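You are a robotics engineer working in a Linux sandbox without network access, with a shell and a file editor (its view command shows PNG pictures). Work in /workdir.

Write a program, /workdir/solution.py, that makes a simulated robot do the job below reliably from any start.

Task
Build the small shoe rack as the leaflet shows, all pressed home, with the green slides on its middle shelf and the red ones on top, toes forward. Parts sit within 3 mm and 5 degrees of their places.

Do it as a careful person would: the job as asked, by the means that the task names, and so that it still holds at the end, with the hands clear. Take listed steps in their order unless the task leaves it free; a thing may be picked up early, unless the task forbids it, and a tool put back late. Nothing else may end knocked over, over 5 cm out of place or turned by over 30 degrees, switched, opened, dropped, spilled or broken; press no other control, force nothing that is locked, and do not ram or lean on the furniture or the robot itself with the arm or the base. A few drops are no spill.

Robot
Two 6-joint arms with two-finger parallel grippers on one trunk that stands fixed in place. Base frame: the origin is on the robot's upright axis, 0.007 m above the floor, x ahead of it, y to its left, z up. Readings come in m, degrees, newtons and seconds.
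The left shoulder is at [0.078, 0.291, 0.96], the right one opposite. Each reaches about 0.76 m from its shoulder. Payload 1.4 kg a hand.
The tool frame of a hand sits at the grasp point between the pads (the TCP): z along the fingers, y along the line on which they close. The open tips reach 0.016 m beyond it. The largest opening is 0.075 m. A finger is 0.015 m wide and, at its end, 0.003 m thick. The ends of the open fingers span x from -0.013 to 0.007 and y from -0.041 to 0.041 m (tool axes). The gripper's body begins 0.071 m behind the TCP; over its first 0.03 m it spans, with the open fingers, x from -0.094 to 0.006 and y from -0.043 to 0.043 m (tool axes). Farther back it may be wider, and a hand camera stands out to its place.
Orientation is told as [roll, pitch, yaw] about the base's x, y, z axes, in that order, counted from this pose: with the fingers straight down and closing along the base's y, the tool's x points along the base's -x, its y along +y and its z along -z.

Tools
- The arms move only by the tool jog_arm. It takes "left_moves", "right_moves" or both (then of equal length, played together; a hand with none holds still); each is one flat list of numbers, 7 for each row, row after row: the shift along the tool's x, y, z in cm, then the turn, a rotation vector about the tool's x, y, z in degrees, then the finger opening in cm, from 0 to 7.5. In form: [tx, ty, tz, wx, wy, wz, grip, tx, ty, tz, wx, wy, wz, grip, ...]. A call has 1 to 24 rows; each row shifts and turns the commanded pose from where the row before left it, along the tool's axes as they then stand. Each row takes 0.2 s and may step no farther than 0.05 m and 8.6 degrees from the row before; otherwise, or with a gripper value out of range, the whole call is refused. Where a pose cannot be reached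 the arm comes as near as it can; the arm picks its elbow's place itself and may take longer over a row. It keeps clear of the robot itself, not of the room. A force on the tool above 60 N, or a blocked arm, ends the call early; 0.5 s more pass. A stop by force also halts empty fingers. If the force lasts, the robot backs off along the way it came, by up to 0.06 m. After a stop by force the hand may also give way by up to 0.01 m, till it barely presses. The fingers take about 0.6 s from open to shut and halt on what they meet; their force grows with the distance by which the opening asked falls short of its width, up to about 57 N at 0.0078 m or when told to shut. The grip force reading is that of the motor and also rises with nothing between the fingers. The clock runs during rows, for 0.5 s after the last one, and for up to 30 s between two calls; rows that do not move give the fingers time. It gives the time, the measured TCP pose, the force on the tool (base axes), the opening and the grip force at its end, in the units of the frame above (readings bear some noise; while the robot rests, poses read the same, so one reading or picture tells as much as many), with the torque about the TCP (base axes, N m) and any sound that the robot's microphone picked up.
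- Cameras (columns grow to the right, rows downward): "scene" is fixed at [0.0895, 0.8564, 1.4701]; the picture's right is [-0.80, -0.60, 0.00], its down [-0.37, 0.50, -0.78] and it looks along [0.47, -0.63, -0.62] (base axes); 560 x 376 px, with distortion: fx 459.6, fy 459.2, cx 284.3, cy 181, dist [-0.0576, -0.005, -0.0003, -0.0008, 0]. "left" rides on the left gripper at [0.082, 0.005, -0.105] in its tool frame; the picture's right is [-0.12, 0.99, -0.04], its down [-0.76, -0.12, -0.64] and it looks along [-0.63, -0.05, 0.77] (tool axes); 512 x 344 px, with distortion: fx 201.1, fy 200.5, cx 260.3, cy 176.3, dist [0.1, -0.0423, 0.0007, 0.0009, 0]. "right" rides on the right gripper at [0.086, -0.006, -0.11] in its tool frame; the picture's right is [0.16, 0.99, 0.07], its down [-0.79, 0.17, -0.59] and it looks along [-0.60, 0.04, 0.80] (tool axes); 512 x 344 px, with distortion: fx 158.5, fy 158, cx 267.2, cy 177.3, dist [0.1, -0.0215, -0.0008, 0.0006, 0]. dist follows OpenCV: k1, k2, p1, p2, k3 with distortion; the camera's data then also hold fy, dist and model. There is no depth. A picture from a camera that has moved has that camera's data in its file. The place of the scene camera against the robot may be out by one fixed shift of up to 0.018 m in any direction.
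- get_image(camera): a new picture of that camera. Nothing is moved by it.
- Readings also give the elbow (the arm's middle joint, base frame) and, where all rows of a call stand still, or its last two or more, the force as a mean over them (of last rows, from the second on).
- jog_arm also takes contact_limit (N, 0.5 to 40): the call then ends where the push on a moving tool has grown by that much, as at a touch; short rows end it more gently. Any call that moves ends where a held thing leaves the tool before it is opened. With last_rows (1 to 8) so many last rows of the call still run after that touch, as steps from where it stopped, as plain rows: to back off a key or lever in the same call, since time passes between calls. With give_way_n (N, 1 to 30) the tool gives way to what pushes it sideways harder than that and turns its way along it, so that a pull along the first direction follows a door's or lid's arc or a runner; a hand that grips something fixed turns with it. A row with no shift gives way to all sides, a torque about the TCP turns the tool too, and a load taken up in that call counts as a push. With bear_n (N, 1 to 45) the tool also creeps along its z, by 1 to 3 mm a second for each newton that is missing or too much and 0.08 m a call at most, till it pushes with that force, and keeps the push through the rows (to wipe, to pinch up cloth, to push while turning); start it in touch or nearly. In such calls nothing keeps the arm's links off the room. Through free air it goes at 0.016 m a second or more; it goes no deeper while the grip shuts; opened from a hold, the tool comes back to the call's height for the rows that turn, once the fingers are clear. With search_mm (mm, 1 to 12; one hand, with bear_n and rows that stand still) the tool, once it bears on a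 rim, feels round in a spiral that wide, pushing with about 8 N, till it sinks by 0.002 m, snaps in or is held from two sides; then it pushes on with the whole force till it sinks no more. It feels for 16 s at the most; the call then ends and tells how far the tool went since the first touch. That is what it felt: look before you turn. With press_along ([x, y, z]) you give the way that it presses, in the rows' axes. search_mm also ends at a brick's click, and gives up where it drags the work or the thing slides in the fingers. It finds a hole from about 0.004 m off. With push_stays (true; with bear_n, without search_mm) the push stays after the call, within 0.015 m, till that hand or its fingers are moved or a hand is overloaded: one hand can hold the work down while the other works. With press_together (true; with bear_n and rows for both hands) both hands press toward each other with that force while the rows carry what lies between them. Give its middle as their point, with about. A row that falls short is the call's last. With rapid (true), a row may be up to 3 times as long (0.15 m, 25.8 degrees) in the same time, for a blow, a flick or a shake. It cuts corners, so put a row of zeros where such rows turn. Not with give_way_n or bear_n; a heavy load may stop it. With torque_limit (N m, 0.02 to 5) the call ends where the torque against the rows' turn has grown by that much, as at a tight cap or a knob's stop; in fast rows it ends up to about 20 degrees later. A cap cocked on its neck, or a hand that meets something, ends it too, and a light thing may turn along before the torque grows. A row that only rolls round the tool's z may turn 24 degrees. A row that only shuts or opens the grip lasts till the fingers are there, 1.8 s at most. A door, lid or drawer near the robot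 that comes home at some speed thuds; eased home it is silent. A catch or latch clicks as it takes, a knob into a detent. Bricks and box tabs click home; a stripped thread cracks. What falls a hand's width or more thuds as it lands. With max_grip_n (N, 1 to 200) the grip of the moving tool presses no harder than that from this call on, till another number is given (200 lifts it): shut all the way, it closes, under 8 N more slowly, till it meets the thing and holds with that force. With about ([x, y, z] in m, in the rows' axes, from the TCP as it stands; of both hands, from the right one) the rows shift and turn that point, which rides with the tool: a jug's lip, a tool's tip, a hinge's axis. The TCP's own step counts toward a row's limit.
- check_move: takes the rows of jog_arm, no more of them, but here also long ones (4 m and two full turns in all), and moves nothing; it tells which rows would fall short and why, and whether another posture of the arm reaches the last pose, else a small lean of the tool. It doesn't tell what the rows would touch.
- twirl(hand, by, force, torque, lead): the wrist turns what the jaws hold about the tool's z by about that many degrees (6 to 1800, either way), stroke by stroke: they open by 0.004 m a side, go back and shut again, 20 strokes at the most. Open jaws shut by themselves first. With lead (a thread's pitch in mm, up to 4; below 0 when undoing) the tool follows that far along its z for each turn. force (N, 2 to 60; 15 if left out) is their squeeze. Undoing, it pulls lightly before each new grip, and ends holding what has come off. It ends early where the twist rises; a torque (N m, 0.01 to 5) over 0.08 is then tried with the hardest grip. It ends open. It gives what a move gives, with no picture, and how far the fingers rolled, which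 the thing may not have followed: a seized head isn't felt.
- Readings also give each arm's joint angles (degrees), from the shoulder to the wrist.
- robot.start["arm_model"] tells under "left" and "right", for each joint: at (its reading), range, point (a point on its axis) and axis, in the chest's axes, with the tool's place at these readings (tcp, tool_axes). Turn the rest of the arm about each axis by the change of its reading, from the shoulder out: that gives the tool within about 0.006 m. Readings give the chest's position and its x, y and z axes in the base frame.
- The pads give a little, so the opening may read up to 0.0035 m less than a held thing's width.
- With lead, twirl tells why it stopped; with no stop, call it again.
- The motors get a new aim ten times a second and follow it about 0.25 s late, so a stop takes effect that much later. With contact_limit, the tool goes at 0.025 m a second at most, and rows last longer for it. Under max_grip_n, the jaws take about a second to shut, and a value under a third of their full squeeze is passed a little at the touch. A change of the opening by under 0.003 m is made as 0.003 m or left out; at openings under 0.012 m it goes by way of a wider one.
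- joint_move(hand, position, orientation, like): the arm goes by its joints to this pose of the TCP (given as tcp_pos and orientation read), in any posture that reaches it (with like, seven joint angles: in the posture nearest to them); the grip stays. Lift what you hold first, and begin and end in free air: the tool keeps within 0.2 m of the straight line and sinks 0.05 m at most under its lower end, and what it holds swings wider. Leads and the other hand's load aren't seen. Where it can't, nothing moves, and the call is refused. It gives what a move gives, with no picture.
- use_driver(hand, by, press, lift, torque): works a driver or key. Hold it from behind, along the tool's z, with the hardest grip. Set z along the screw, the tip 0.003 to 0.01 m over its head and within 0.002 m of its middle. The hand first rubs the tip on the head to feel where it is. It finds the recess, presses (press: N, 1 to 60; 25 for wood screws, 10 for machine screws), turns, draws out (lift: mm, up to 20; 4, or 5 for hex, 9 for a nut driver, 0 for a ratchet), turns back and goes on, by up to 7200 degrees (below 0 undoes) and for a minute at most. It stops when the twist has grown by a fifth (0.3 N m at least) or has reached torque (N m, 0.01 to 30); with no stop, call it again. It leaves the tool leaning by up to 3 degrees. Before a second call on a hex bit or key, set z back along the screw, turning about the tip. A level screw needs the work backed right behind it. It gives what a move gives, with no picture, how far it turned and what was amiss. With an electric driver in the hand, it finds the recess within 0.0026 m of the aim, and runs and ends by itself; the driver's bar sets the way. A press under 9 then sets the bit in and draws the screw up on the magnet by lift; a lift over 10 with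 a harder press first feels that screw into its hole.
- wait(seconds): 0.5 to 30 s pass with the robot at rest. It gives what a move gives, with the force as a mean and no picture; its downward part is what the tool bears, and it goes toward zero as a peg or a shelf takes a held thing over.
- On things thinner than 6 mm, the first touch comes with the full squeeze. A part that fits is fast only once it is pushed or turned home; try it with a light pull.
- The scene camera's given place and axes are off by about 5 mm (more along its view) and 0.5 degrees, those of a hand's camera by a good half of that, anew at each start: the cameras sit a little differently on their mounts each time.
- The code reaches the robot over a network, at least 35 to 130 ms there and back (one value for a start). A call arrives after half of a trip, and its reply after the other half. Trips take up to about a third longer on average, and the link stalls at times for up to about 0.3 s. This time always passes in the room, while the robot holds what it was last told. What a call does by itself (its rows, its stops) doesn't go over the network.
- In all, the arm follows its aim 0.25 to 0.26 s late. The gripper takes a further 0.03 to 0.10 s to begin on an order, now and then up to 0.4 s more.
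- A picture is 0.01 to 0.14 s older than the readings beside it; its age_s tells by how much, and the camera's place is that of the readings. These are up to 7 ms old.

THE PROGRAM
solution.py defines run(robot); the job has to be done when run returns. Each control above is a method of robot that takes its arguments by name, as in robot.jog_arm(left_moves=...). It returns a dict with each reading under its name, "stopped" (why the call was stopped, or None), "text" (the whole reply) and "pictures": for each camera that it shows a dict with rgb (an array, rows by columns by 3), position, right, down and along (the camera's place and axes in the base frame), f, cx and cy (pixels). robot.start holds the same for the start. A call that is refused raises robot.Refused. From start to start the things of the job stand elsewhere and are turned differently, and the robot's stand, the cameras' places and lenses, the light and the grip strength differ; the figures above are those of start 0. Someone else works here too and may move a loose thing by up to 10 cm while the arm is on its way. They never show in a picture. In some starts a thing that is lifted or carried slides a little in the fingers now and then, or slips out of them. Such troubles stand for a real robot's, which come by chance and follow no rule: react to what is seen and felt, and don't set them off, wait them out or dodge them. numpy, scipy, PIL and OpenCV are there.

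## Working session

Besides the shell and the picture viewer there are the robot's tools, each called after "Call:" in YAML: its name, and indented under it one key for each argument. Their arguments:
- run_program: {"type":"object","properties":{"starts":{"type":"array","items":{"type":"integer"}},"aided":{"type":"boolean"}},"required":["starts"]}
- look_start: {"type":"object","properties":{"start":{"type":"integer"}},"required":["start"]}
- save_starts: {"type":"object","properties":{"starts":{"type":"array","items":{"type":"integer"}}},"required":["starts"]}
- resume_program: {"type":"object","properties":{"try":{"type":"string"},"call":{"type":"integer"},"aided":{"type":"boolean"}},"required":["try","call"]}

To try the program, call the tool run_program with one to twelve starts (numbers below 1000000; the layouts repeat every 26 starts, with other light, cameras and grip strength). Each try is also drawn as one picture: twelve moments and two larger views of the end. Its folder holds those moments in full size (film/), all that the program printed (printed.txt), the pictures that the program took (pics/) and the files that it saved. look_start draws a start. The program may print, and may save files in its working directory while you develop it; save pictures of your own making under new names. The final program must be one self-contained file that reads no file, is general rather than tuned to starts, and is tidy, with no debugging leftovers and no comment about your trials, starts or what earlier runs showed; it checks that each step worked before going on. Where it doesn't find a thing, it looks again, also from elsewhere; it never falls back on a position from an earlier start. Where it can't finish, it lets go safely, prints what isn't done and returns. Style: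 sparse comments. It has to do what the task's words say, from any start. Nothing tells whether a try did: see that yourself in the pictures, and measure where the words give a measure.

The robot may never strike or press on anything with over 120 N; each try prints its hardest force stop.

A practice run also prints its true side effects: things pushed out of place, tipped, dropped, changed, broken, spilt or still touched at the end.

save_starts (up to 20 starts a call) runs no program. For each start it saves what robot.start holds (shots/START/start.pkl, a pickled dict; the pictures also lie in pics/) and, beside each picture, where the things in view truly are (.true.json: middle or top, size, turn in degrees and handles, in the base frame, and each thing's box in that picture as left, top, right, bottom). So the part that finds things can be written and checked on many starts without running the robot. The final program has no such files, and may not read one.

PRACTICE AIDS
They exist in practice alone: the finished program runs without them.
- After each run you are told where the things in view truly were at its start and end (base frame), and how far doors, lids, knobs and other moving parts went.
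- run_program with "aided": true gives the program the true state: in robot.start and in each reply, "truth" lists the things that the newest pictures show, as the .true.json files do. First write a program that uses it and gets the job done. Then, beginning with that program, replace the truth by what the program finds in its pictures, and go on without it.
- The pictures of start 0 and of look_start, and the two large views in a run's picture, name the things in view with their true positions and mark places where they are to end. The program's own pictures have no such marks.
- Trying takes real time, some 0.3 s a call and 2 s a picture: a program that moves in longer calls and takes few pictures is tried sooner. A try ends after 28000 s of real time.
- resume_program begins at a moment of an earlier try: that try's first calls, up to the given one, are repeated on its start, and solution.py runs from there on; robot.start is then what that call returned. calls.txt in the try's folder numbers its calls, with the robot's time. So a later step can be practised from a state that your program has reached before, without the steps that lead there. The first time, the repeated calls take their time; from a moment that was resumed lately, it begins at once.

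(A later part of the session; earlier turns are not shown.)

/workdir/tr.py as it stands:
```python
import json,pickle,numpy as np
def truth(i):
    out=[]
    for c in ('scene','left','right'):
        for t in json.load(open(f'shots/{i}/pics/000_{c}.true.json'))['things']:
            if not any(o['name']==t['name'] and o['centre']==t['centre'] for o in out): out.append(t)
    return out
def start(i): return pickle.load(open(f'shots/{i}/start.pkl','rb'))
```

View /workdir/v/a.png

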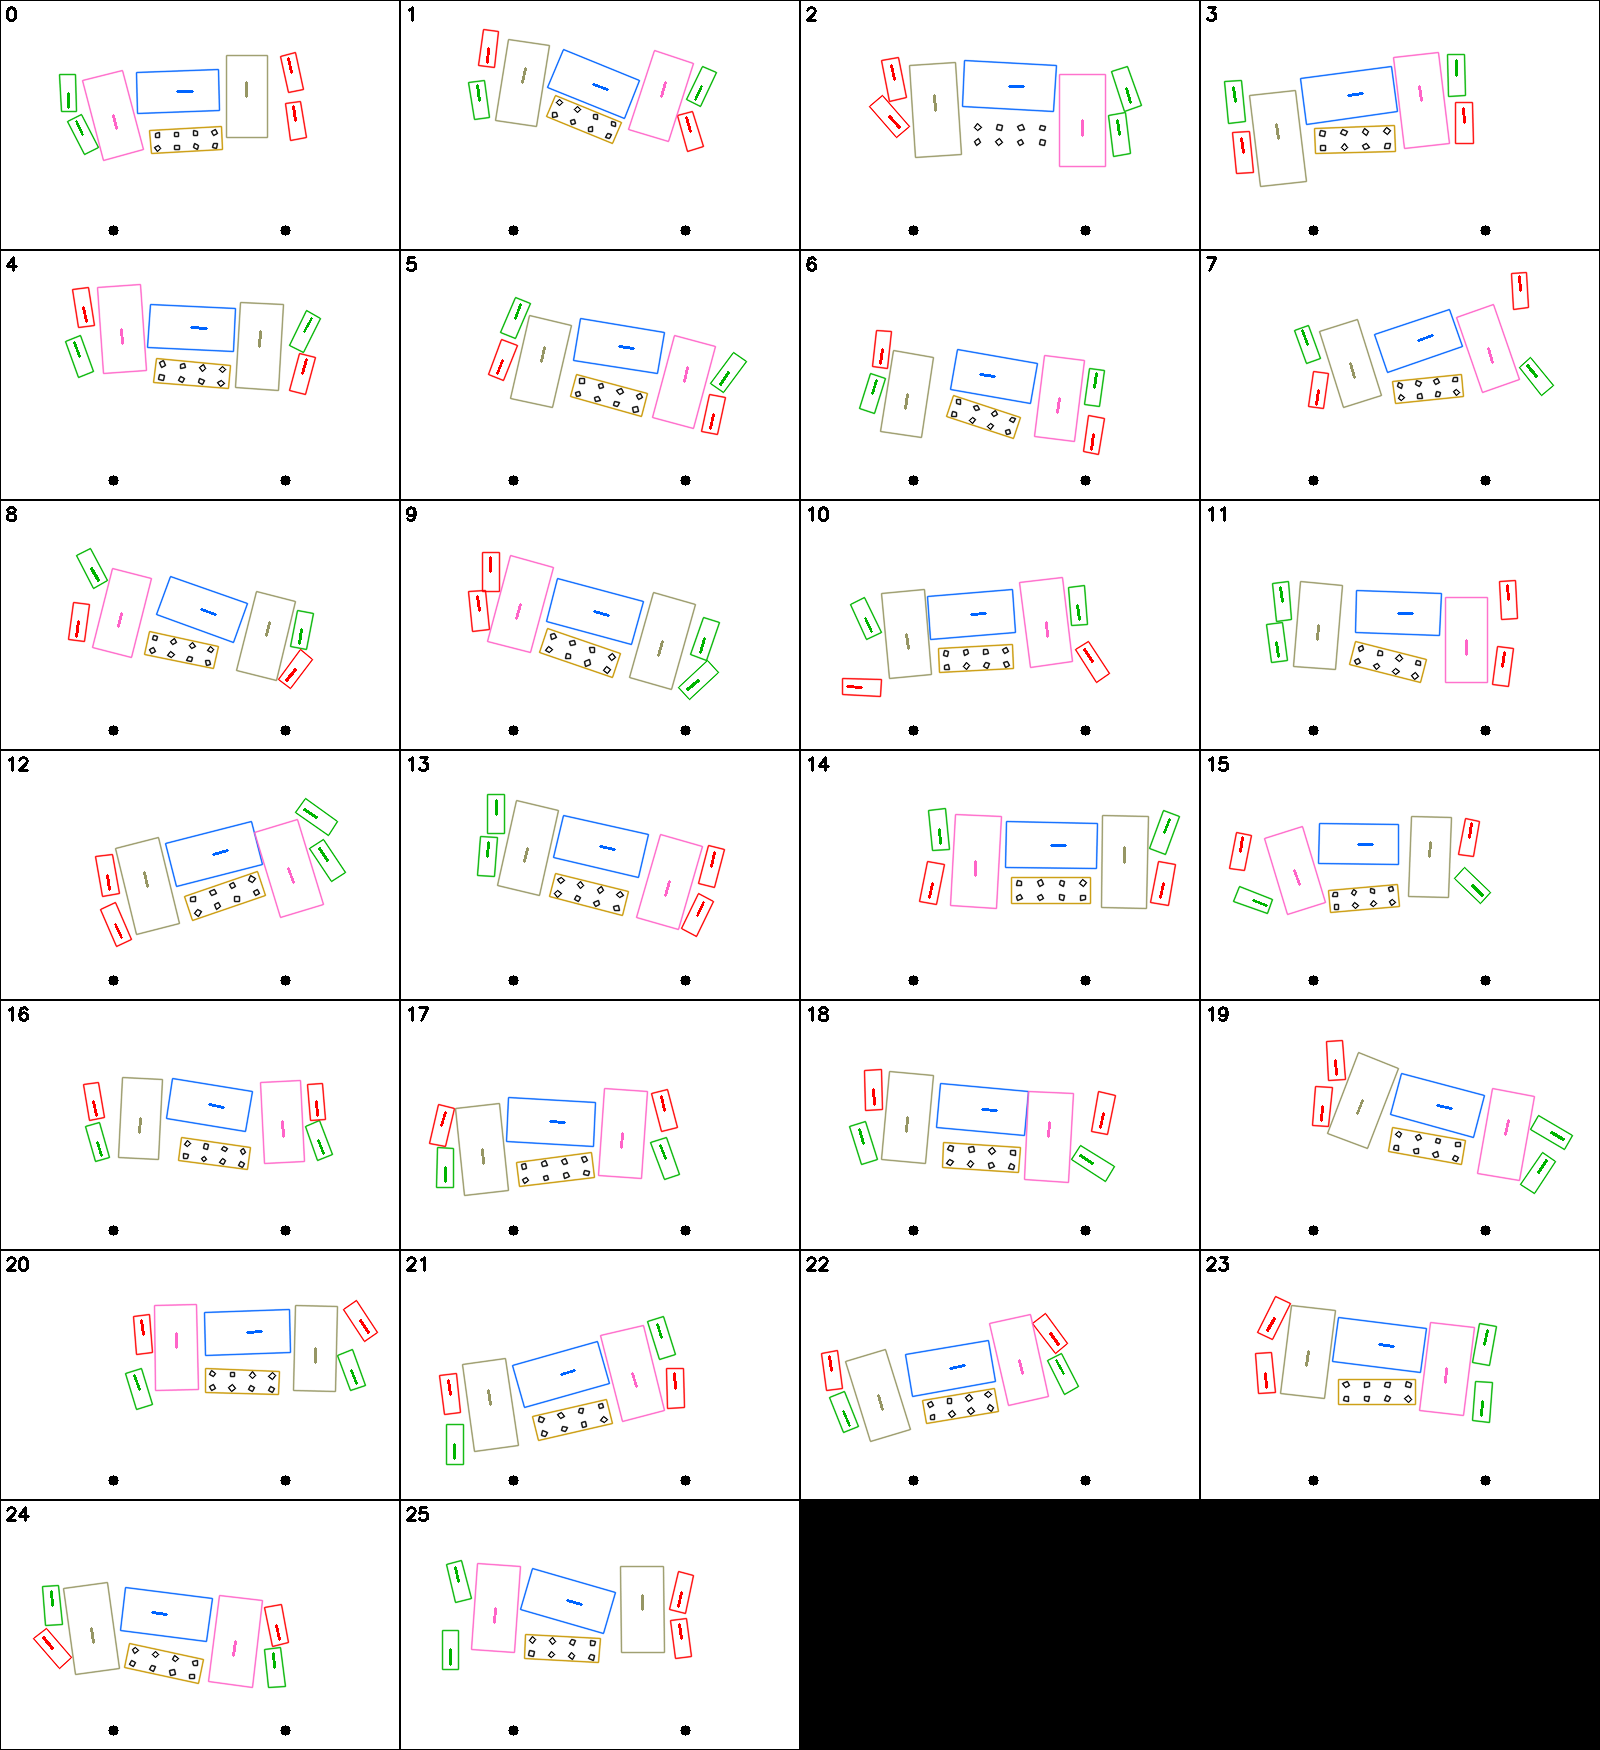

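```bash
cd /workdir; python3 - <<'E'
from tr import *
import cv2
from scipy.spatial.transform import Rotation as Ro
np.set_printoptions(precision=4,suppress=True,linewidth=160)
for i in (0,5):
  d=start(i)
  for h in ('left','right'):
    m=d['arm_model'][h]
    P=np.array(m['point']);A=np.array(m['axis']);q=np.radians(m['at'])
    tgt=np.radians([0,0,0,90,0,90,0])
    R=np.eye(3);t=np.zeros(3);out=[]
    for k in range(7):
        out.append(np.r_[R@P[k]+t,R@A[k]])
        Rk=Ro.from_rotvec(A[k]*(tgt[k]-q[k])).as_matrix()
        t=t+R@(P[k]-Rk@P[k]);R=R@Rk
    if i==0: print(np.array(out))
    print(R@np.array(m['tcp'])+t,(R@np.array(m['tool_axes']).T).ravel(), d['chest position'])
R0=np.diag([-1,1,-1.])
for i in range(0,40,3):
    d=start(i);s=''
    for h in ('left','right'):
        R=Ro.from_euler('xyz',d[h+'_orientation'],degrees=True).as_matrix()@R0
        p=d['pictures'][h]
        s+=f"{R.T@(p['position']-d[h+'_tcp_pos'])} {(R.T@p['along']).round(2)} {p['f']} {p['rgb'].shape[:2]} "
    p=d['pictures']['scene']
    print(i,s,p['position'].round(2),p['f'],p['model'])
ims=[np.hstack([cv2.imread(f'shots/{i}/pics/000_{h}.png')[::-1,::-1] for i in (14,15,3)]) for h in ('left','right')]
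a=cv2.imread('shots/14/pics/000_scene.png')[0:172,250:442];b=cv2.imread('shots/15/pics/000_scene.png')[30:202,190:382]
ims.append(cv2.resize(np.hstack([a,b]),None,fx=4,fy=4,interpolation=cv2.INTER_CUBIC))
ims[-1]=((ims[-1]/255.)**0.6*255).astype(np.uint8)
cv2.imwrite('v/a.png',np.vstack(ims))
E
```

```text
[[ 0.06    0.3    -0.0409  0.      0.     -1.    ]
 [ 0.08    0.3     0.     -0.      1.      0.    ]
 [ 0.08    0.3     0.      0.      0.      0.    ]
 [ 0.08    0.3     0.264  -0.      1.     -0.    ]
 [ 0.325   0.3     0.324  -0.      1.     -0.    ]
 [ 0.399   0.3     0.3635 -0.     -0.      1.    ]
 [ 0.4343  0.3     0.324  -1.     -0.     -0.    ]]
[0.5653 0.3    0.2801] [-0. -0.  1.  0.  1.  0. -1. -0.  0.] [0.0001, 0.0002, 0.96]
[[ 0.06   -0.3    -0.0409  0.      0.      1.    ]
 [ 0.0801 -0.3    -0.     -0.      1.      0.    ]
 [ 0.0801 -0.3    -0.      0.      0.      0.    ]
 [ 0.08   -0.3     0.2639 -0.      1.     -0.    ]
 [ 0.325  -0.3     0.3241 -0.      1.     -0.    ]
 [ 0.3991 -0.3     0.3636  0.0001  0.     -1.    ]
 [ 0.4343 -0.3     0.324   1.      0.0002  0.0001]]
[ 0.5654 -0.3     0.28  ] [ 0.0001 -0.0001  1.     -0.      1.      0.0002 -1.      0.      0.0001] [0.0001, 0.0002, 0.96]
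[0.5653 0.3    0.2801] [ 0.0003  0.0001  1.     -0.0001  1.     -0.0001 -1.     -0.0001  0.0002] [0.0, -0.0001, 0.9599]
[ 0.5653 -0.3     0.2799] [-0.0001  0.      1.      0.      1.0001 -0.0001 -1.      0.     -0.0001] [0.0, -0.0001, 0.9599]
0 [ 0.0821  0.006  -0.1076] [-0.63 -0.05  0.77] 201.1 (344, 512) [ 0.0856 -0.0061 -0.1092] [-0.6   0.04  0.8 ] 158.5 (344, 512)  [0.09 0.86 1.47] 459.6 radial
3 [ 0.0879  0.0082 -0.1112] [-0.65 -0.02  0.76] 160.0 (344, 512) [ 0.0779 -0.0079 -0.1053] [-0.56  0.1   0.82] 173.8 (344, 512)  [0.05 0.8  1.64] 391.3 radial
6 [ 0.078   0.0059 -0.1103] [-0.58  0.    0.82] 147.8 (344, 512) [ 0.0817 -0.0035 -0.1089] [-0.62  0.12  0.77] 196.4 (344, 512)  [0.27 0.94 2.01] 483.6 radial
9 [ 0.0862  0.0117 -0.1127] [-0.68 -0.    0.74] 177.4 (344, 512) [ 0.086  -0.0118 -0.111 ] [-0.63  0.05  0.77] 174.0 (344, 512)  [0.02 1.09 1.63] 474.0 radial
12 [ 0.0798  0.014  -0.1084] [-0.68  0.    0.74] 181.3 (344, 512) [ 0.0848 -0.0104 -0.1082] [-0.6   0.05  0.8 ] 161.7 (344, 512)  [0.03 1.01 1.75] 474.0 radial
15 [ 0.0799  0.0133 -0.1106] [-0.55 -0.09  0.83] 168.2 (344, 512) [ 0.0839 -0.011  -0.1089] [-0.62 -0.    0.78] 160.4 (344, 512)  [-0.04  0.85  1.43] 461.6 radial
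18 [ 0.0865  0.0079 -0.113 ] [-0.61  0.    0.8 ] 171.7 (344, 512) [ 0.0802 -0.0117 -0.1081] [-0.6   0.07  0.8 ] 200.7 (344, 512)  [0.08 0.87 1.52] 444.7 radial
21 [ 0.0797  0.0098 -0.1122] [-0.61 -0.05  0.79] 165.0 (344, 512) [ 0.0856 -0.0062 -0.1099] [-0.66  0.08  0.75] 167.1 (344, 512)  [0.07 0.69 1.63] 348.8 radial
24 [ 0.0833  0.0053 -0.1126] [-0.56 -0.08  0.83] 161.2 (344, 512) [ 0.0827 -0.0031 -0.1078] [-0.56  0.09  0.83] 155.1 (344, 512)  [0.04 0.82 1.5 ] 378.5 radial
27 [ 0.0815  0.005  -0.1105] [-0.62 -0.01  0.78] 163.5 (344, 512) [ 0.0801 -0.0067 -0.1109] [-0.58  0.04  0.81] 144.8 (344, 512)  [0.4  0.92 1.41] 433.7 radial
30 [ 0.0868  0.0041 -0.1118] [-0.61 -0.03  0.79] 136.8 (344, 512) [ 0.0809 -0.0024 -0.1109] [-0.59  0.07  0.8 ] 155.2 (344, 512)  [0.42 0.88 1.48] 384.6 radial
33 [ 0.086   0.0086 -0.1087] [-0.57 -0.04  0.82] 183.9 (344, 512) [ 0.0828 -0.0087 -0.1075] [-0.57 -0.    0.82] 153.4 (344, 512)  [-0.49  0.55  1.59] 474.0 radial
36 [ 0.0872  0.007  -0.1113] [-0.6  -0.04  0.8 ] 145.7 (344, 512) [ 0.0802 -0.0116 -0.1055] [-0.62  0.05  0.79] 170.3 (344, 512)  [-0.44  1.38  1.82] 488.4 radial
39 [ 0.0783  0.0067 -0.1115] [-0.58 -0.12  0.81] 169.5 (344, 512) [ 0.0813 -0.0047 -0.1076] [-0.64  0.05  0.76] 213.1 (344, 512)  [0.32 0.59 1.68] 361.0 radial
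```

View /workdir/v/a.png

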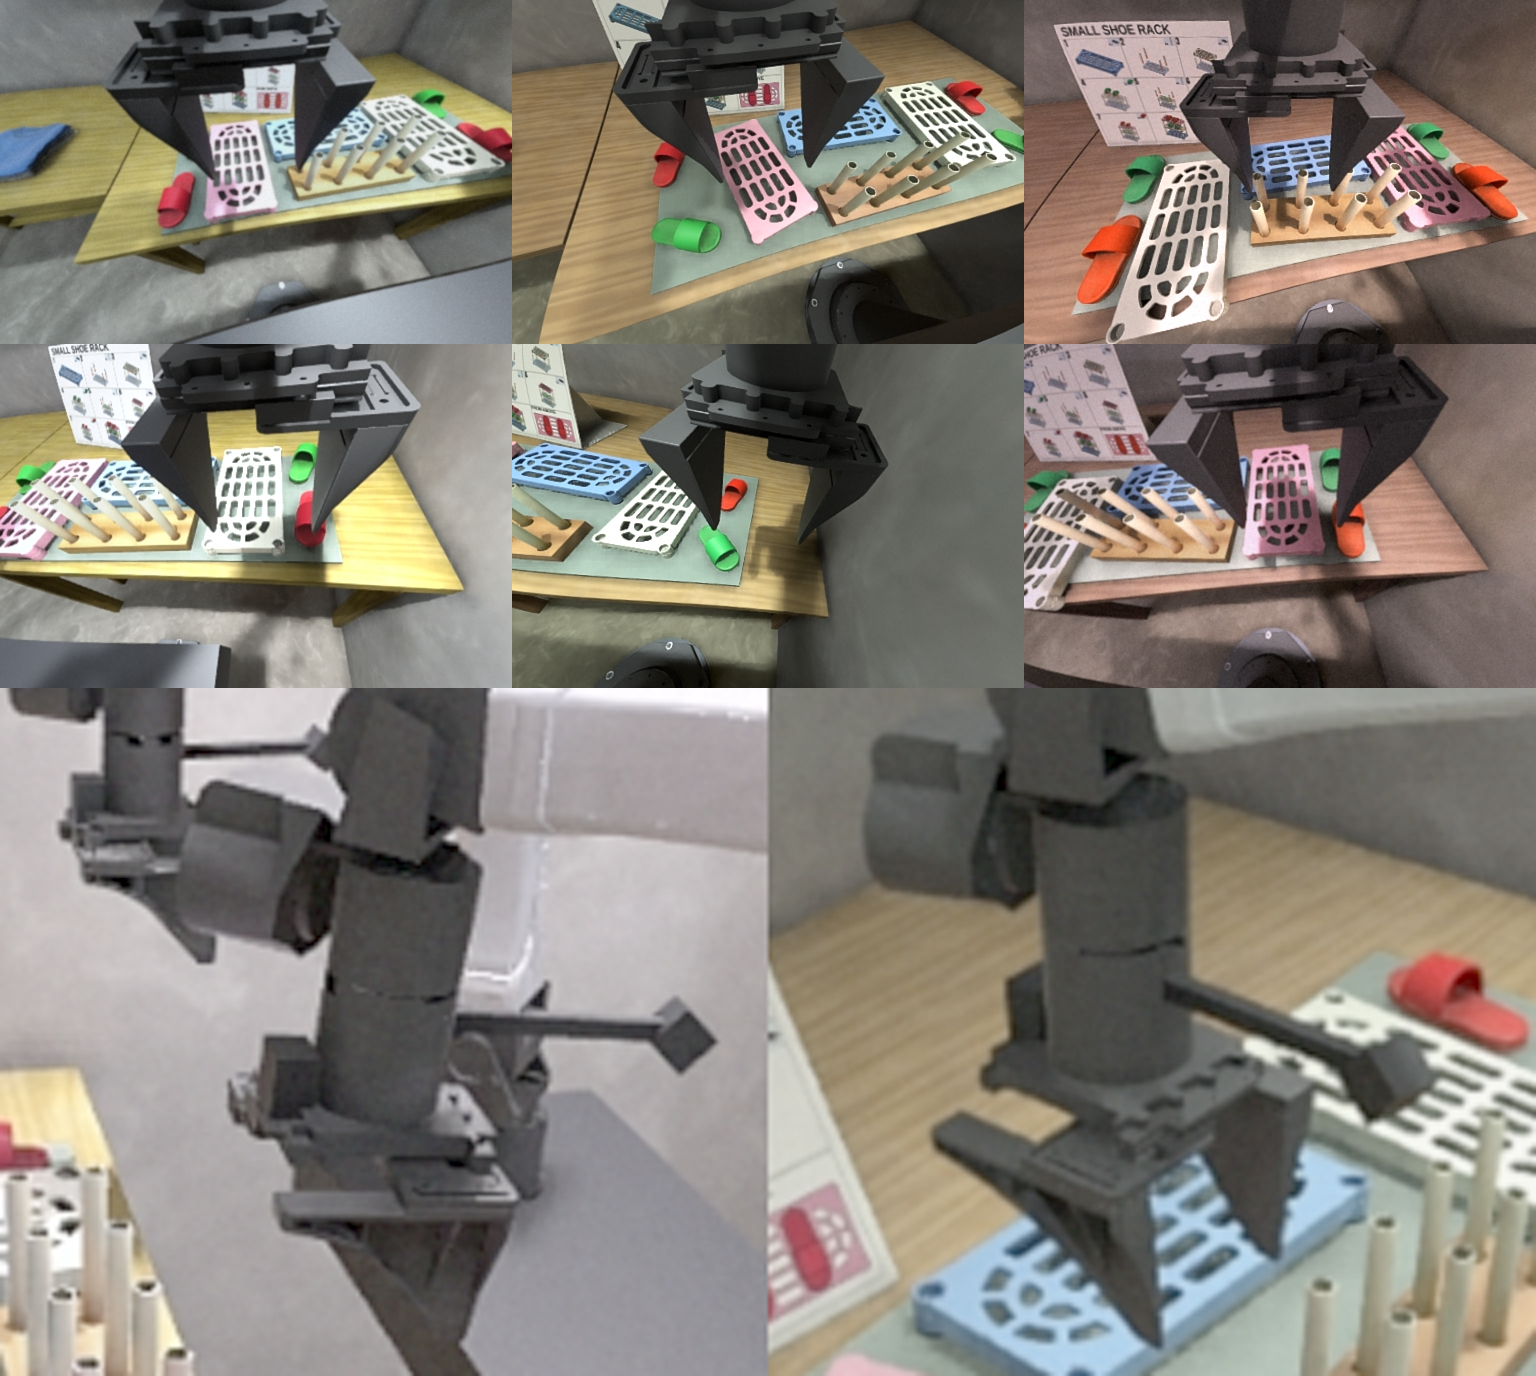

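```bash
cd /workdir; mkdir -p src; cat > src/kin.py <<'E'
import numpy as np
import cv2
from scipy.spatial.transform import Rotation

UP = np.array([0.0, 0.0, 1.0])
DOWN_TOOL = np.diag([-1.0, 1.0, -1.0])
SIDE = {"left": 1.0, "right": -1.0}


def rot(v):
    return cv2.Rodrigues(np.asarray(v, float))[0]


def rotvec(R):
    return Rotation.from_matrix(R).as_rotvec()


def rx(deg):
    return rot([np.radians(deg), 0, 0])


def ry(deg):
    return rot([0, np.radians(deg), 0])


def rz(deg):
    return rot([0, 0, np.radians(deg)])


def pose(R=None, p=(0, 0, 0)):
    T = np.eye(4)
    if R is not None:
        T[:3, :3] = R
    T[:3, 3] = p
    return T


def shift(x=0.0, y=0.0, z=0.0):
    return pose(None, (x, y, z))


def inv(T):
    return pose(T[:3, :3].T, -T[:3, :3].T @ T[:3, 3])


def apply(T, P):
    return np.asarray(P) @ T[:3, :3].T + T[:3, 3]


def unit(v):
    return v / np.maximum(np.linalg.norm(v, axis=-1, keepdims=True), 1e-12)


def yaw_of(T):
    return np.degrees(np.arctan2(T[1, 0], T[0, 0]))


def wrap(deg, period=360.0):
    return (deg + period / 2) % period - period / 2


def gap(A, B):
    """Distance (m) and angle (degrees) between two poses."""
    cos = (np.trace(A[:3, :3].T @ B[:3, :3]) - 1) / 2
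    return np.linalg.norm(A[:3, 3] - B[:3, 3]), np.degrees(np.arccos(np.clip(cos, -1, 1)))


def blend(A, B, t):
    turn = rotvec(A[:3, :3].T @ B[:3, :3])
    return pose(A[:3, :3] @ rot(turn * t), A[:3, 3] + t * (B[:3, 3] - A[:3, 3]))


def tool_axes(heading, tilt):
    """Fingers down, then leaning by tilt towards the heading; they close level."""
    return rz(heading) @ ry(-tilt) @ DOWN_TOOL


SHOULDER_Z, UPPER_ARM, WRIST_LINK = 0.96, 0.264, 0.074
FOREARM, FOREARM_BEND = np.hypot(0.245, 0.06), np.arctan2(0.06, 0.245)
TCP_FROM_WRIST = np.array([0.044, 0.0, 0.1663])
JOINT_LOW = np.array([-148.0, -88, 2, -88, -88, -118])
JOINT_HIGH = np.array([148.0, 118, 175, 88, 88, 118])
LEVEL_TOOL = np.array([[0.0, 0, 1], [0, 1, 0], [-1, 0, 0]])


def arm_base(hand):
    return np.array([0.06, 0.3 * SIDE[hand], SHOULDER_Z])


def forward(hand, q):
    """Tool pose and the places of shoulder, elbow and the two wrist joints."""
    R = rz(q[0])
    shoulder = arm_base(hand) + R @ [0.02, 0, 0]
    elbow = shoulder + R @ ry(q[1]) @ [0, 0, UPPER_ARM]
    fore = elbow + R @ ry(q[1] + q[2] - 90) @ [0.245, 0, 0.06]
    R = R @ ry(q[1] + q[2] + q[3] - 90)
    wrist = fore + R[:, 0] * WRIST_LINK
    R = R @ rz(q[4]) @ rx(q[5]) @ LEVEL_TOOL
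    return pose(R, wrist + R @ TCP_FROM_WRIST), np.array([shoulder, elbow, fore, wrist])


def inverse(hand, T):
    """Joint angles for a tool pose and the room (degrees, 1 for 1 mm of reach) that they leave."""
    w = T[:3, 3] - T[:3, :3] @ TCP_FROM_WRIST - arm_base(hand)
    swing = np.degrees(np.arctan2(w[1], w[0]))
    M = rz(-swing) @ T[:3, :3] @ LEVEL_TOOL.T
    pitch = np.arctan2(-M[2, 0], M[0, 0])
    r = np.hypot(w[0], w[1]) - 0.02 - WRIST_LINK * np.cos(pitch)
    h = w[2] + WRIST_LINK * np.sin(pitch)
    d = np.hypot(r, h)
    bend = np.arccos(np.clip((d * d - UPPER_ARM ** 2 - FOREARM ** 2) / (2 * UPPER_ARM * FOREARM), -1, 1))
    lean = np.arctan2(r, h) - np.arctan2(FOREARM * np.sin(bend), UPPER_ARM + FOREARM * np.cos(bend))
    bend += FOREARM_BEND
    q = np.r_[swing, np.degrees([lean, bend, pitch - lean - bend + np.pi / 2,
                                 np.arcsin(np.clip(M[1, 0], -1, 1)), np.arctan2(-M[1, 2], M[1, 1])])]
    return q, min((q - JOINT_LOW).min(), (JOINT_HIGH - q).min(), 1000 * (UPPER_ARM + FOREARM - d))


def read_pose(reply, hand):
    R = Rotation.from_euler("xyz", reply[hand + "_orientation"], degrees=True).as_matrix()
    return pose(R @ DOWN_TOOL, reply[hand + "_tcp_pos"])


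def read_joints(reply, hand):
    a, s = reply[hand + "_joint angles"], SIDE[hand]
    return np.array([-s * a[0], a[1], a[3], a[4], s * (a[5] - 90), -s * a[6]])
E
cat > src/explib.py <<'E'
import pickle, time
np.set_printoptions(precision=4, suppress=True, linewidth=170)
class X:
    def __init__(s, robot):
        s.r=robot; s.last=dict(robot.start); s.log=[]
        s.cmd={h:read_pose(robot.start,h) for h in SIDE}; s.grip={h:robot.start[h+'_width']*100 for h in SIDE}
        s.truth=robot.start.get('truth',[])
    def T(s,h): return read_pose(s.last,h)
    def note(s,r):
        s.last.update(r); return r
    def rows(s,A,B,g,step=0.03,ang=6):
        d,a=gap(A,B); n=max(1,int(np.ceil(max(d/step,a/ang))));out=[];P=A
        for i in range(1,n+1):
            Q=blend(A,B,i/n);D=inv(P)@Q;P=Q
            out.append([*(D[:3,3]*100),*np.degrees(rotvec(D[:3,:3])),g])
        return out
    def jog(s,h,rows,**k):
        return s.note(s.r.jog_arm(**{h+'_moves':[float(v) for r in rows for v in r]},**k))
    def go(s,h,T,g=None,frm='cmd',step=0.03,**k):
        if g is not None: s.grip[h]=g
        R=s.rows(s.cmd[h] if frm=='cmd' else s.T(h),T,s.grip[h],step)
        for i in range(0,len(R),24):
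            r=s.jog(h,R[i:i+24],**k)
            if r['stopped']: print('STOP',r['stopped']);break
        s.cmd[h]=T
        M=s.T(h)
        print(h,'t',r['time'],'to',T[:3,3],'err mm',((M[:3,3]-T[:3,3])*1000).round(1),'deg',np.degrees(rotvec(M[:3,:3]@T[:3,:3].T)).round(1),'dq',(read_joints(s.last,h)-inverse(h,T)[0]).round(1),'F',r[h+'_contact_force'],'w',r[h+'_width'],'room %.0f'%inverse(h,T)[1])
        return r
    def pic(s,c,tag=''):
        r=s.r.get_image(camera=c)
        s.log.append(dict(cam=c,tag=tag,pic=r['pictures'][c],truth=r.get('truth'),read={k:v for k,v in {**s.last,**r}.items() if k not in('pictures','truth')}))
        return r
    def save(s):
        pickle.dump(s.log,open('log.pkl','wb'))
    def thing(s,n):
        return [t for t in s.truth if n in t['name']]
E
cat > e1.py <<'E'
def run(robot):
    x=X(robot)
    print([m for m in dir(robot) if not m.startswith('_')])
    print(robot.start['truth'][:2])
    h='left'
    r=x.go(h,pose(tool_axes(0,0),(0.40,0.30,1.0)))
    print(r.keys(),r['text'],r['pictures'].keys())
    r=x.pic(h);print(r.keys(),r['text'])
    for i in range(2): x.go(h,x.cmd[h])
    for p,hd,tl in [((0.47,0.30,0.90),0,-20),((0.42,0.30,0.82),15,-10),((0.48,0.32,0.82),15,-5),((0.44,0.43,0.84),20,-15),((0.54,0.46,0.83),0,10),((0.45,0.47,0.81),100,10),((0.50,0.25,0.95),0,30),((0.62,0.25,0.95),0,40),((0.70,0.25,0.92),0,45),((0.72,0.15,0.90),0,45),((0.72,0.35,0.90),0,45),((0.68,0.3,1.0),0,55),((0.56,0.12,0.97),-30,20),((0.54,0.10,0.86),-90,0),((0.54,0.16,0.81),-90,0),((0.45,0.3,0.98),0,0)]:
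        x.go(h,pose(tool_axes(hd,tl),p));x.pic(h)
    h='right'
    for p,hd,tl in [((0.40,-0.25,1.0),0,0),((0.48,-0.166,0.90),0,-10),((0.46,-0.166,0.82),0,-10),((0.52,-0.166,0.82),0,0),((0.45,-0.166,0.82),0,40),((0.40,-0.25,1.0),0,0)]:
        x.go(h,pose(tool_axes(hd,tl),p));x.pic(h)
    for g in (5,3,1.5,0):
        x.go(h,x.cmd[h],g);x.pic(h)
    x.pic('scene')
    x.save()
E
cat src/kin.py src/explib.py e1.py > solution.py
python3 - <<'E'
import sys;sys.path.insert(0,'src')
from kin import *
from tr import *
np.set_printoptions(precision=4,suppress=True)
for i in (0,3):
  d=start(i)
  for h in SIDE:
    T=read_pose(d,h);print(inverse(h,T),read_joints(d,h),gap(forward(h,read_joints(d,h))[0],T))
# leaflet corners in start 0
p=start(0)['pictures']['scene']
for u,v in ((313/3,925/3),(722/3,590/3),(142/3,797/3)):
    r=p['along']+p['right']*(u-p['cx'])/p['f']+p['down']*(v-p['cy'])/p['f']
    print(p['position']+r*(0.742-p['position'][2])/r[2])
E
```

```text
(array([-27.722 ,  10.0484,  94.2987,  75.3345,  -0.3983, -27.3227]), np.float64(12.665480033121185)) [-27.7  10.   94.4  75.3  -0.4 -27.4] (np.float64(0.00032358601082621606), np.float64(0.1011182505663948))
(array([-29.282 ,   4.573 , 100.8736,  74.4879,  -0.5345, -28.7832]), np.float64(13.512050529047315)) [-29.3   4.6 100.8  74.5  -0.6 -28.8] (np.float64(0.0004397389022417911), np.float64(0.07398615002330157))
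(array([-14.7829,  11.41  ,  92.0243,  76.1516,  -0.4105, -14.283 ]), np.float64(11.848379629606939)) [-14.8  11.4  92.   76.1  -0.4 -14.3] (np.float64(0.0003357747428520916), np.float64(0.08642598883174087))
(array([31.2513, 15.9191, 86.3846, 77.3887,  0.5151, 30.8527]), np.float64(10.611345863088758)) [31.2 16.  86.3 77.5  0.6 30.8] (np.float64(0.0001144807064096548), np.float64(0.13660089486555485))
[0.6792 0.6354 0.742 ]
[0.6871 0.2353 0.742 ]
[0.8624 0.6411 0.742 ]
```

```bash
cd /workdir; python3 - <<'E'
s=open('e1.py').read()
s=s.replace("((0.50,0.25,0.95),0,30),((0.62,0.25,0.95),0,40),((0.70,0.25,0.92),0,45),((0.72,0.15,0.90),0,45),((0.72,0.35,0.90),0,45),((0.68,0.3,1.0),0,55),","((0.45,0.45,0.9),50,10),((0.62,0.43,0.98),0,35),((0.69,0.31,0.86),0,40),((0.69,0.44,0.86),0,40),((0.73,0.55,0.93),15,50),((0.74,0.55,1.02),15,60),((0.55,0.3,1.0),0,30),")
s=s.replace("((0.54,0.10,0.86),-90,0),((0.54,0.16,0.81),-90,0)","((0.53,0.10,0.86),-90,0),((0.54,0.16,0.81),-90,0)")
open('e1.py','w').write(s)
E
cat src/kin.py src/explib.py e1.py > solution.py
```

```text
(no output)
```

Call:
run_program:
  starts: [0]
  aided: true

```text
start 0: the program ran to its end; ended at 55 s after 59 calls; force stops 0; side effects: none; picture: runs/003_start0/film.png
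truly, at the start (base frame, m): small blue shelf middle [0.548, 0.076, 0.759], turned -88.0 degrees; small green slide middle [0.398, 0.409, 0.769], turned 28.0 degrees; small green slide middle [0.543, 0.46, 0.769], turned -178.0 degrees; small red slide middle [0.446, -0.338, 0.769], turned 9.0 degrees; small red slide middle [0.615, -0.324, 0.769], turned 12.0 degrees; small cream shelf middle [0.532, -0.166, 0.759], turned 0.0 degrees; small pink shelf middle [0.466, 0.303, 0.759], turned -165.0 degrees; short tube middle [0.405, -0.053, 0.811], turned 18.0 degrees; short tube middle [0.359, -0.055, 0.811], turned 171.0 degrees; short tube middle [0.402, 0.014, 0.811], turned 82.0 degrees; short tube middle [0.356, 0.012, 0.811], turned -16.0 degrees; short tube middle [0.399, 0.081, 0.811], turned -179.0 degrees; short tube middle [0.353, 0.079, 0.811], turned 3.0 degrees; short tube middle [0.396, 0.148, 0.811], turned -175.0 degrees; short tube middle [0.35, 0.146, 0.811], turned -59.0 degrees; tube block middle [0.378, 0.047, 0.757], turned 93.0 degrees
truly, at the end (base frame, m): small blue shelf middle [0.548, 0.076, 0.759], turned -88.0 degrees; small green slide middle [0.398, 0.409, 0.769], turned 28.0 degrees; small green slide middle [0.543, 0.46, 0.769], turned -178.0 degrees; small red slide middle [0.446, -0.338, 0.769], turned 9.0 degrees; small red slide middle [0.615, -0.324, 0.769], turned 12.0 degrees; small cream shelf middle [0.532, -0.166, 0.759], turned 0.0 degrees; small pink shelf middle [0.466, 0.303, 0.759], turned -165.0 degrees; short tube middle [0.405, -0.053, 0.811], turned 18.0 degrees; short tube middle [0.359, -0.055, 0.811], turned 171.0 degrees; short tube middle [0.402, 0.014, 0.811], turned 82.0 degrees; short tube middle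 [0.356, 0.012, 0.811], turned -16.0 degrees; short tube middle [0.399, 0.081, 0.811], turned -179.0 degrees; short tube middle [0.353, 0.079, 0.811], turned 3.0 degrees; short tube middle [0.396, 0.148, 0.811], turned -175.0 degrees; short tube middle [0.35, 0.146, 0.811], turned -59.0 degrees; tube block middle [0.378, 0.047, 0.757], turned 93.0 degrees
.1 -15.2   0.1] dq [  5.1 -29.6  29.2 -14.3  -6.9  -3.6] F [-0.5, -0.5, -0.6] w 0.075 room -47
left t 30.0 to [0.55 0.3  1.  ] err mm [-85.1   0.9 100.1] deg [ -0.2 -17.5  -1. ] dq [  0.5 -33.   27.2 -11.8  -1.1   1. ] F [1.2, 0.5, 1.4] w 0.075 room 31
left t 32.2 to [0.56 0.12 0.97] err mm [-80.1  -2.9 103.6] deg [ -0.9 -17.1   0.1] dq [ -6.3 -40.6  48.3 -23.9   8.   -2.9] F [-2.9, 1.7, -2.3] w 0.075 room -18
left t 35.1 to [0.53 0.1  0.86] err mm [-48.8  -1.9  98.3] deg [ -1.  -16.6   1.3] dq [ -5.6 -38.2  49.6 -25.8   8.3  -5.8] F [0.1, 0.4, 0.2] w 0.075 room -12
left t 36.4 to [0.54 0.16 0.81] err mm [-39.7   1.7  99. ] deg [  1.  -15.4   0.7] dq [ -4.1 -31.6  36.5 -18.3   7.5  -3.9] F [2.1, -2.6, 0.3] w 0.075 room 14
left t 40.0 to [0.45 0.3  0.98] err mm [-75.1   3.5  65. ] deg [  0.9 -16.8  -1.2] dq [  0.1 -34.5  32.6 -15.    0.7   1.4] F [0.6, 0.4, -0.8] w 0.075 room -1
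right t 42.3 to [ 0.4  -0.25  1.  ] err mm [ 2.  -0.8 -0.2] deg [ 0.3 -0.9  0.9] dq [-0.1 -0.5  0.6 -1.   0.2 -1. ] F [-1.6, 0.7, -0.4] w 0.075 room 2
right t 43.6 to [ 0.48  -0.166  0.9  ] err mm [-45.  -48.4  55.8] deg [-0.2 -6.5  0.5] dq [ -3.8 -30.6  41.7 -17.3  -2.1  -4.1] F [-3.4, -1.1, -0.8] w 0.075 room -16
right t 44.9 to [ 0.46  -0.166  0.82 ] err mm [-43.4 -51.5  53.5] deg [-0.6 -4.3  0.4] dq [ -4.3 -22.9  27.9  -8.9  -2.2  -4.5] F [1.6, 0.5, -0.1] w 0.075 room 10
right t 46.0 to [ 0.52  -0.166  0.82 ] err mm [-39.8 -45.8  60.7] deg [ 0.6 -5.3 -0.3] dq [ -4.  -28.2  38.3 -15.3  -0.4  -3.8] F [-2.1, -0.2, -0.4] w 0.075 room 5
right t 48.1 to [ 0.45  -0.166  0.82 ] err mm [-44.9 -48.8  44.2] deg [-0.4 -2.9  0.7] dq [ -5.  -19.3  13.4   2.    2.6  -5.5] F [1.3, 1.0, -0.6] w 0.075 room 49
right t 50.1 to [ 0.4  -0.25  1.  ] err mm [-47.1 -47.1  45.1] deg [-0.7 -8.7 -0.7] dq [ -6.6 -18.7  13.2  -3.3  -0.9  -5.9] F [-0.9, -0.2, -1.0] w 0.075 room 2
right t 51.2 to [ 0.4  -0.25  1.  ] err mm [-56.6 -47.2  45.9] deg [-0.3 -6.3 -0.4] dq [ -6.7 -18.5  13.   -0.8  -0.4  -6.4] F [-2.3, 0.3, -0.7] w 0.0499 room 2
right t 52.3 to [ 0.4  -0.25  1.  ] err mm [-56.5 -47.2  45.8] deg [-0.3 -6.3 -0.3] dq [ -6.7 -18.5  13.   -0.8  -0.4  -6.4] F [-1.8, 0.8, -1.2] w 0.0301 room 2
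right t 53.4 to [ 0.4  -0.25  1.  ] err mm [-56.5 -47.2  45.8] deg [-0.3 -6.3 -0.3] dq [ -6.7 -18.5  13.   -0.8  -0.4  -6.4] F [-1.4, 0.1, -2.3] w 0.0149 room 2
right t 54.5 to [ 0.4  -0.25  1.  ] err mm [-56.5 -47.2  45.7] deg [-0.3 -6.3 -0.3] dq [ -6.7 -18.5  13.   -0.8  -0.4  -6.4] F [-1.5, 0.4, -1.1] w 0.0 room 2
```

```bash
cd /workdir; ls runs/003_start0 runs/003_start0/* | head -70 | tr '\n' ' '; head -c 5500 runs/003_start0/printed.txt; head -5 runs/003_start0/calls.txt | cut -c1-300
```

```text
runs/003_start0/calls.txt runs/003_start0/film.png runs/003_start0/log.pkl runs/003_start0/printed.txt runs/003_start0/solution.py  runs/003_start0: calls.txt film film.png log.pkl pics printed.txt solution.py  runs/003_start0/film: 00_0s.png 01_6s.png 02_15s.png 03_20s.png 04_26s.png 05_32s.png 06_32s.png 07_40s.png 08_46s.png 09_51s.png 10_55s.png 11_55s.png  runs/003_start0/pics: 000_left.json 000_left.png 000_right.json 000_right.png 000_scene.json 000_scene.png 002_left.json 002_left.png 006_left.json 006_left.png 009_left.json 009_left.png 011_left.json 011_left.png 013_left.json 013_left.png 015_left.json 015_left.png 018_left.json 018_left.png 020_left.json 020_left.png 023_left.json 023_left.png 025_left.json 025_left.png 027_left.json 027_left.png 030_left.json 030_left.png 032_left.json 032_left.png 034_left.json 034_left.png 037_left.json 037_left.png 039_left.json 039_left.png 041_left.json 041_left.png ['Refused', 'start']
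[{'name': 'small blue shelf', 'centre': [0.548, 0.076, 0.759], 'size': [0.288, 0.144, 0.029], 'yaw': -88.0, 'tilt': 0, 'foot_top_z': [0.744, 0.773]}, {'name': 'small green slide', 'centre': [0.398, 0.409, 0.769], 'size': [0.13, 0.055, 0.048], 'yaw': 28.0, 'tilt': 0, 'foot_top_z': [0.744, 0.793]}]
left t 2.1 to [0.4 0.3 1. ] err mm [ 2.8 -1.7  1.4] deg [-0.2 -0.7  0.8] dq [-0.1  0.1 -0.5 -0.2 -0.2 -0.8] F [-2.4, -0.4, -1.2] w 0.075 room 2
dict_keys(['stopped', 'text', 'time', 'left_tcp_pos', 'left_orientation', 'left_contact_force', 'left_moment', 'left_width', 'left_grasp_force', 'left_joint angles', 'left_elbow', 'right_tcp_pos', 'right_orientation', 'right_contact_force', 'right_moment', 'right_width', 'right_grasp_force', 'right_joint angles', 'right_elbow', "left joints allow a turn about the tool's z of", 'chest position', 'chest axes', 'truth', 'pictures']) time: 2.1
left_tcp_pos: [0.4028, 0.2983, 1.0014]
left_orientation: [-0.2, -0.7, 0.8]
left_contact_force: [-2.4, -0.4, -1.2]
left_moment: [0.03, 0.0, 0.02]
left_width: 0.075
left_grasp_force: 0.0
left_joint angles: [0.1, 26.0, 0.0, 67.5, 85.8, 89.8, 0.8]
left_elbow: [0.1959, 0.3, 1.1969]
right_tcp_pos: [0.2712, -0.4446, 0.9756]
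right_orientation: [-0.5, 0.2, -0.5]
right_contact_force: [0.7, 0.1, -0.8]
right_moment: [0.01, -0.03, 0.0]
right_width: 0.075
right_grasp_force: 0.2
right_joint angles: [-29.3, 4.6, 0.0, 100.8, 74.5, 90.6, -28.8]
right_elbow: [0.096, -0.32, 1.2229]
left joints allow a turn about the tool's z of: [120.0, -120.0]
chest position: [0.0001, 0.0002, 0.96]
chest axes: [[1.0, 0.0, 0.0], [0.0, 1.0, 0.0], [0.0, 0.0, 1.0]] dict_keys([])
dict_keys(['stopped', 'text', 'taken', 'truth', 'pictures']) taken
left t 3.0 to [0.4 0.3 1. ] err mm [ 2.1 -1.5  2.3] deg [-0.2 -0.4  0.6] dq [-0.1  0.3 -0.9  0.3 -0.2 -0.6] F [-2.8, -0.3, -1.0] w 0.075 room 2
left t 3.8 to [0.4 0.3 1. ] err mm [ 2.1 -1.5  2.3] deg [-0.2 -0.4  0.6] dq [-0.1  0.3 -0.9  0.3 -0.2 -0.6] F [-2.3, 0.4, -1.2] w 0.075 room 2
left t 4.8 to [0.47 0.3  0.9 ] err mm [-54.4  -1.8  79. ] deg [ -0.1 -16.9   0.4] dq [ -0.1 -40.7  49.1 -25.3  -0.2  -0.5] F [-3.6, 0.3, -1.5] w 0.075 room -25
left t 6.2 to [0.42 0.3  0.82] err mm [-39.    0.   66.6] deg [  0.4 -14.3  -1. ] dq [  0.3 -26.7  23.1 -10.6  -0.2   1.3] F [1.5, -0.9, -1.1] w 0.075 room 24
left t 7.5 to [0.48 0.32 0.82] err mm [-32.9  -1.4  84.4] deg [ -0.1 -17.2   0.5] dq [  0.8 -30.5  29.8 -16.5  -1.5   0.1] F [-2.2, -0.4, -0.6] w 0.075 room 19
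left t 9.0 to [0.44 0.43 0.84] err mm [-37.5   0.2  73.5] deg [  1.1 -17.3   0.6] dq [  3.6 -32.2  35.1 -19.3  -4.8   3.6] F [-2.4, -1.2, -0.4] w 0.075 room 1
left t 10.9 to [0.54 0.46 0.83] err mm [-46.5  -1.4  97.8] deg [ -0.2 -14.9   1. ] dq [  3.6 -32.7  36.7 -17.9  -5.7   1. ] F [1.6, 1.3, 0.9] w 0.075 room 16
left t 15.0 to [0.45 0.47 0.81] err mm [-29.3  -1.9  75.9] deg [ -0.2 -16.3  -1.5] dq [  5.2 -23.2  20.2 -11.8  -8.8   5.1] F [1.4, 0.9, -0.6] w 0.075 room 38
left t 17.5 to [0.45 0.45 0.9 ] err mm [-53.2   0.9  70.8] deg [  0.6 -16.7   1.2] dq [  6.4 -26.9  23.1 -11.6  -7.8   3.1] F [-0.4, 0.0, -1.3] w 0.075 room 28
left t 20.1 to [0.62 0.43 0.98] err mm [-88.1  -0.8 116.9] deg [ -0.1 -15.9   1.3] dq [  4.4 -45.8  57.5 -27.1  -5.6  -0.8] F [-1.9, -1.5, -1.3] w 0.075 room -0
left t 22.2 to [0.69 0.31 0.86] err mm [-61.9  -1.3 137.7] deg [ -0.  -14.9  -0.8] dq [  0.3 -35.5  39.3 -18.7  -1.    0.4] F [-2.4, 0.1, 0.3] w 0.075 room 14
left t 23.9 to [0.69 0.44 0.86] err mm [-53.3  -1.3 145.3] deg [  0.5 -17.2   1.3] dq [  2.3 -43.7  57.6 -31.1  -3.5  -2.4] F [-2.7, -0.5, -1.2] w 0.075 room -4
left t 25.6 to [0.73 0.55 0.93] err mm [-73.3  -2.3 158.6] deg [  1.2 -17.8  -0.9] dq [  4.3 -30.   29.9 -17.2  -7.4  -2.5] F [-3.6, -0.8, -1.2] w 0.075 room -46
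left t 27.1 to [0.74 0.55 1.02] err mm [-99.9  -3.5 142. ] deg [  0.1 -15.2   0.1] dq [  5.1 -29.6  29.2 -14.3  -6.9  -3.6] F [-0.5, -0.5, -0.6] w 0.075 room -47
left t 30.0 to [0.55 0.3  1.  ] err mm [-85.1   0.9 100.1] deg [ -0.2 -17.5  -1. ] dq [  0.5 -33.   27.2 -11.8  -1.1   1. ] F [1.2, 0.5, 1.4] w 0.075 room 31
left t 32.2 to [0.56 0.12 0.97] err mm [-80.1  -2.9 103.6] deg [ -0.9 -17.1   0.1] dq [ -6.3 -40.6  48.3 -23.9   8.   -2.9] F [-2.9, 1.7, -2.3] w 0.075 room -18
left t 35.1 to [0.53 0.1  0.86] err mm [-48.8  -1.9  98.3] deg [ -1.  -16.6   1.3] dq [ -5.6 -38.2  49.6 -25.8   8.3  -5.8] F [0.1, 0.4, 0.2] w 0.075 room -12
left t 36.4 to [0.54 0.16 0.81] err mm [-39.7   1.7  99. ] deg [  1.  -15.4   0.7] dq [ -4.1 -31.6  36.5 -18.3   7.5  -3.9] F [2.1, -2.6, 0.3] w 0.075 room 14
left t 40.0 to [0.45 0.3  0.98] err mm [-75.1   3.5  65. ] deg [  0.9 -16.8  -1.2] dq [  0.1 -34.5  32.6 -15.    0.7   1.4] F [0.6, 0.4, -0.8] w 0.075 room -1
right t 42.3 to [ 0.4  -0.25  1.  ] err mm [ 2.  -0.8 -0.2] deg [ 0.3 -0.9  0.9] dq [-0.1 -0.5  0.6 -1.   0.2 -1. ] F [-1.6, 0.7, -0.4] w 0.075 room 2
right t 43.6 to [ 0.48  -0.166  0.9  ] err mm [-45.  -48.4  55.8] deg [-0.2 -6.5  0.5] dq [ -3.8 -30.6  41.7 -17.3  -2.1  -4.1] F [-3.4, -1.1, -0.8] w 0.075 room -16
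right t 44.9 to [ 0.46  -0.166  0.82 ] err mm [-43.4 -51.5  53.5] deg [-0.6 -4.3  0.4] dq [ -4.3 -22.9  27.9  -8.9  -2.2  -4.5] F [1.6, 0.5, -0.1] w 0.075 room 10
right t 46.0 to [ 0.52  -0.166  0.82 ] err mm [-39.8 -45.8  60.7] deg [ 0.6 -5.3 -0.3] dq [ -4.  -28.2  38.3 -15.3  -0.4  -3.8] F [-2.1, -0.2, -0.4] w 0.075 room 5
right t 48.1 to [ 0.45  -0.166  0.82 ] err mm [-44.9 -48.8  44.2] deg [-0.4 -2.9  0.7] dq [ -5.  -19.3  13.4   2.    2.6  -5.5] F1 2.1 s jog_arm
2 2.2 s get_image
3 3.0 s jog_arm
4 3.8 s jog_arm
5 4.8 s jog_arm
```

```bash
cd /workdir; python3 - <<'E'
import sys;sys.path.insert(0,'src')
from kin import *
import pickle
L=pickle.load(open('runs/003_start0/log.pkl','rb'))
rs=np.arange(0.15,0.72,0.05)
print('     ',' '.join('%7.2f'%r for r in rs))
for z in (0.77,0.8,0.87,0.92,1.0,1.05,1.1,1.15):
    o=[]
    for r in rs:
        ok=[t for t in range(-40,91) if inverse('left',pose(tool_axes(0,t),(0.06+r,0.3,z)))[1]>8]
        o.append('%3d..%2d'%(ok[0],ok[-1]) if ok else '   -   ')
    print('%.2f'%z,' '.join(o))
ims=[L[i]['pic']['rgb'][::-1,::-1,::-1] for i in (2,5,6,9,10,11,16,20,27)]
cv2.imwrite('v/a.png',np.vstack([np.hstack(ims[i*3:i*3+3]) for i in range(3)]))
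E
```

```text
         0.15    0.20    0.25    0.30    0.35    0.40    0.45    0.50    0.55    0.60    0.65    0.70
0.77 -40..15 -40..26 -40..37 -35..51 -26..62 -17..66  -7..71   5..76  17..81  28..88  41..90  56..90
0.80 -40..20 -40..30 -40..40 -32..51 -23..66 -15..69  -6..74   6..78  18..84  29..90  41..90  56..90
0.87 -40..41 -38..44 -30..50 -22..59 -15..71  -8..78   0..81  10..85  21..89  33..90  44..90  58..90
0.92 -29..50 -24..59 -19..61 -14..67  -8..77  -2..86   5..88  14..90  25..90  36..90  48..90  60..90
1.00   5..60   1..71   1..81   3..83   6..90  10..90  16..90  24..90  34..90  44..90  55..90  67..90
1.05  22..68  16..78  13..90  13..90  15..90  19..90  23..90  31..90  41..90  50..90  61..90  73..90
1.10  36..75  28..87  25..90  24..90  25..90  27..90  31..90  39..90  48..90  57..90  67..90  79..90
1.15  46..75  39..90  35..90  34..90  34..90  36..90  40..90  48..90  56..90  65..90  74..90  87..90
```

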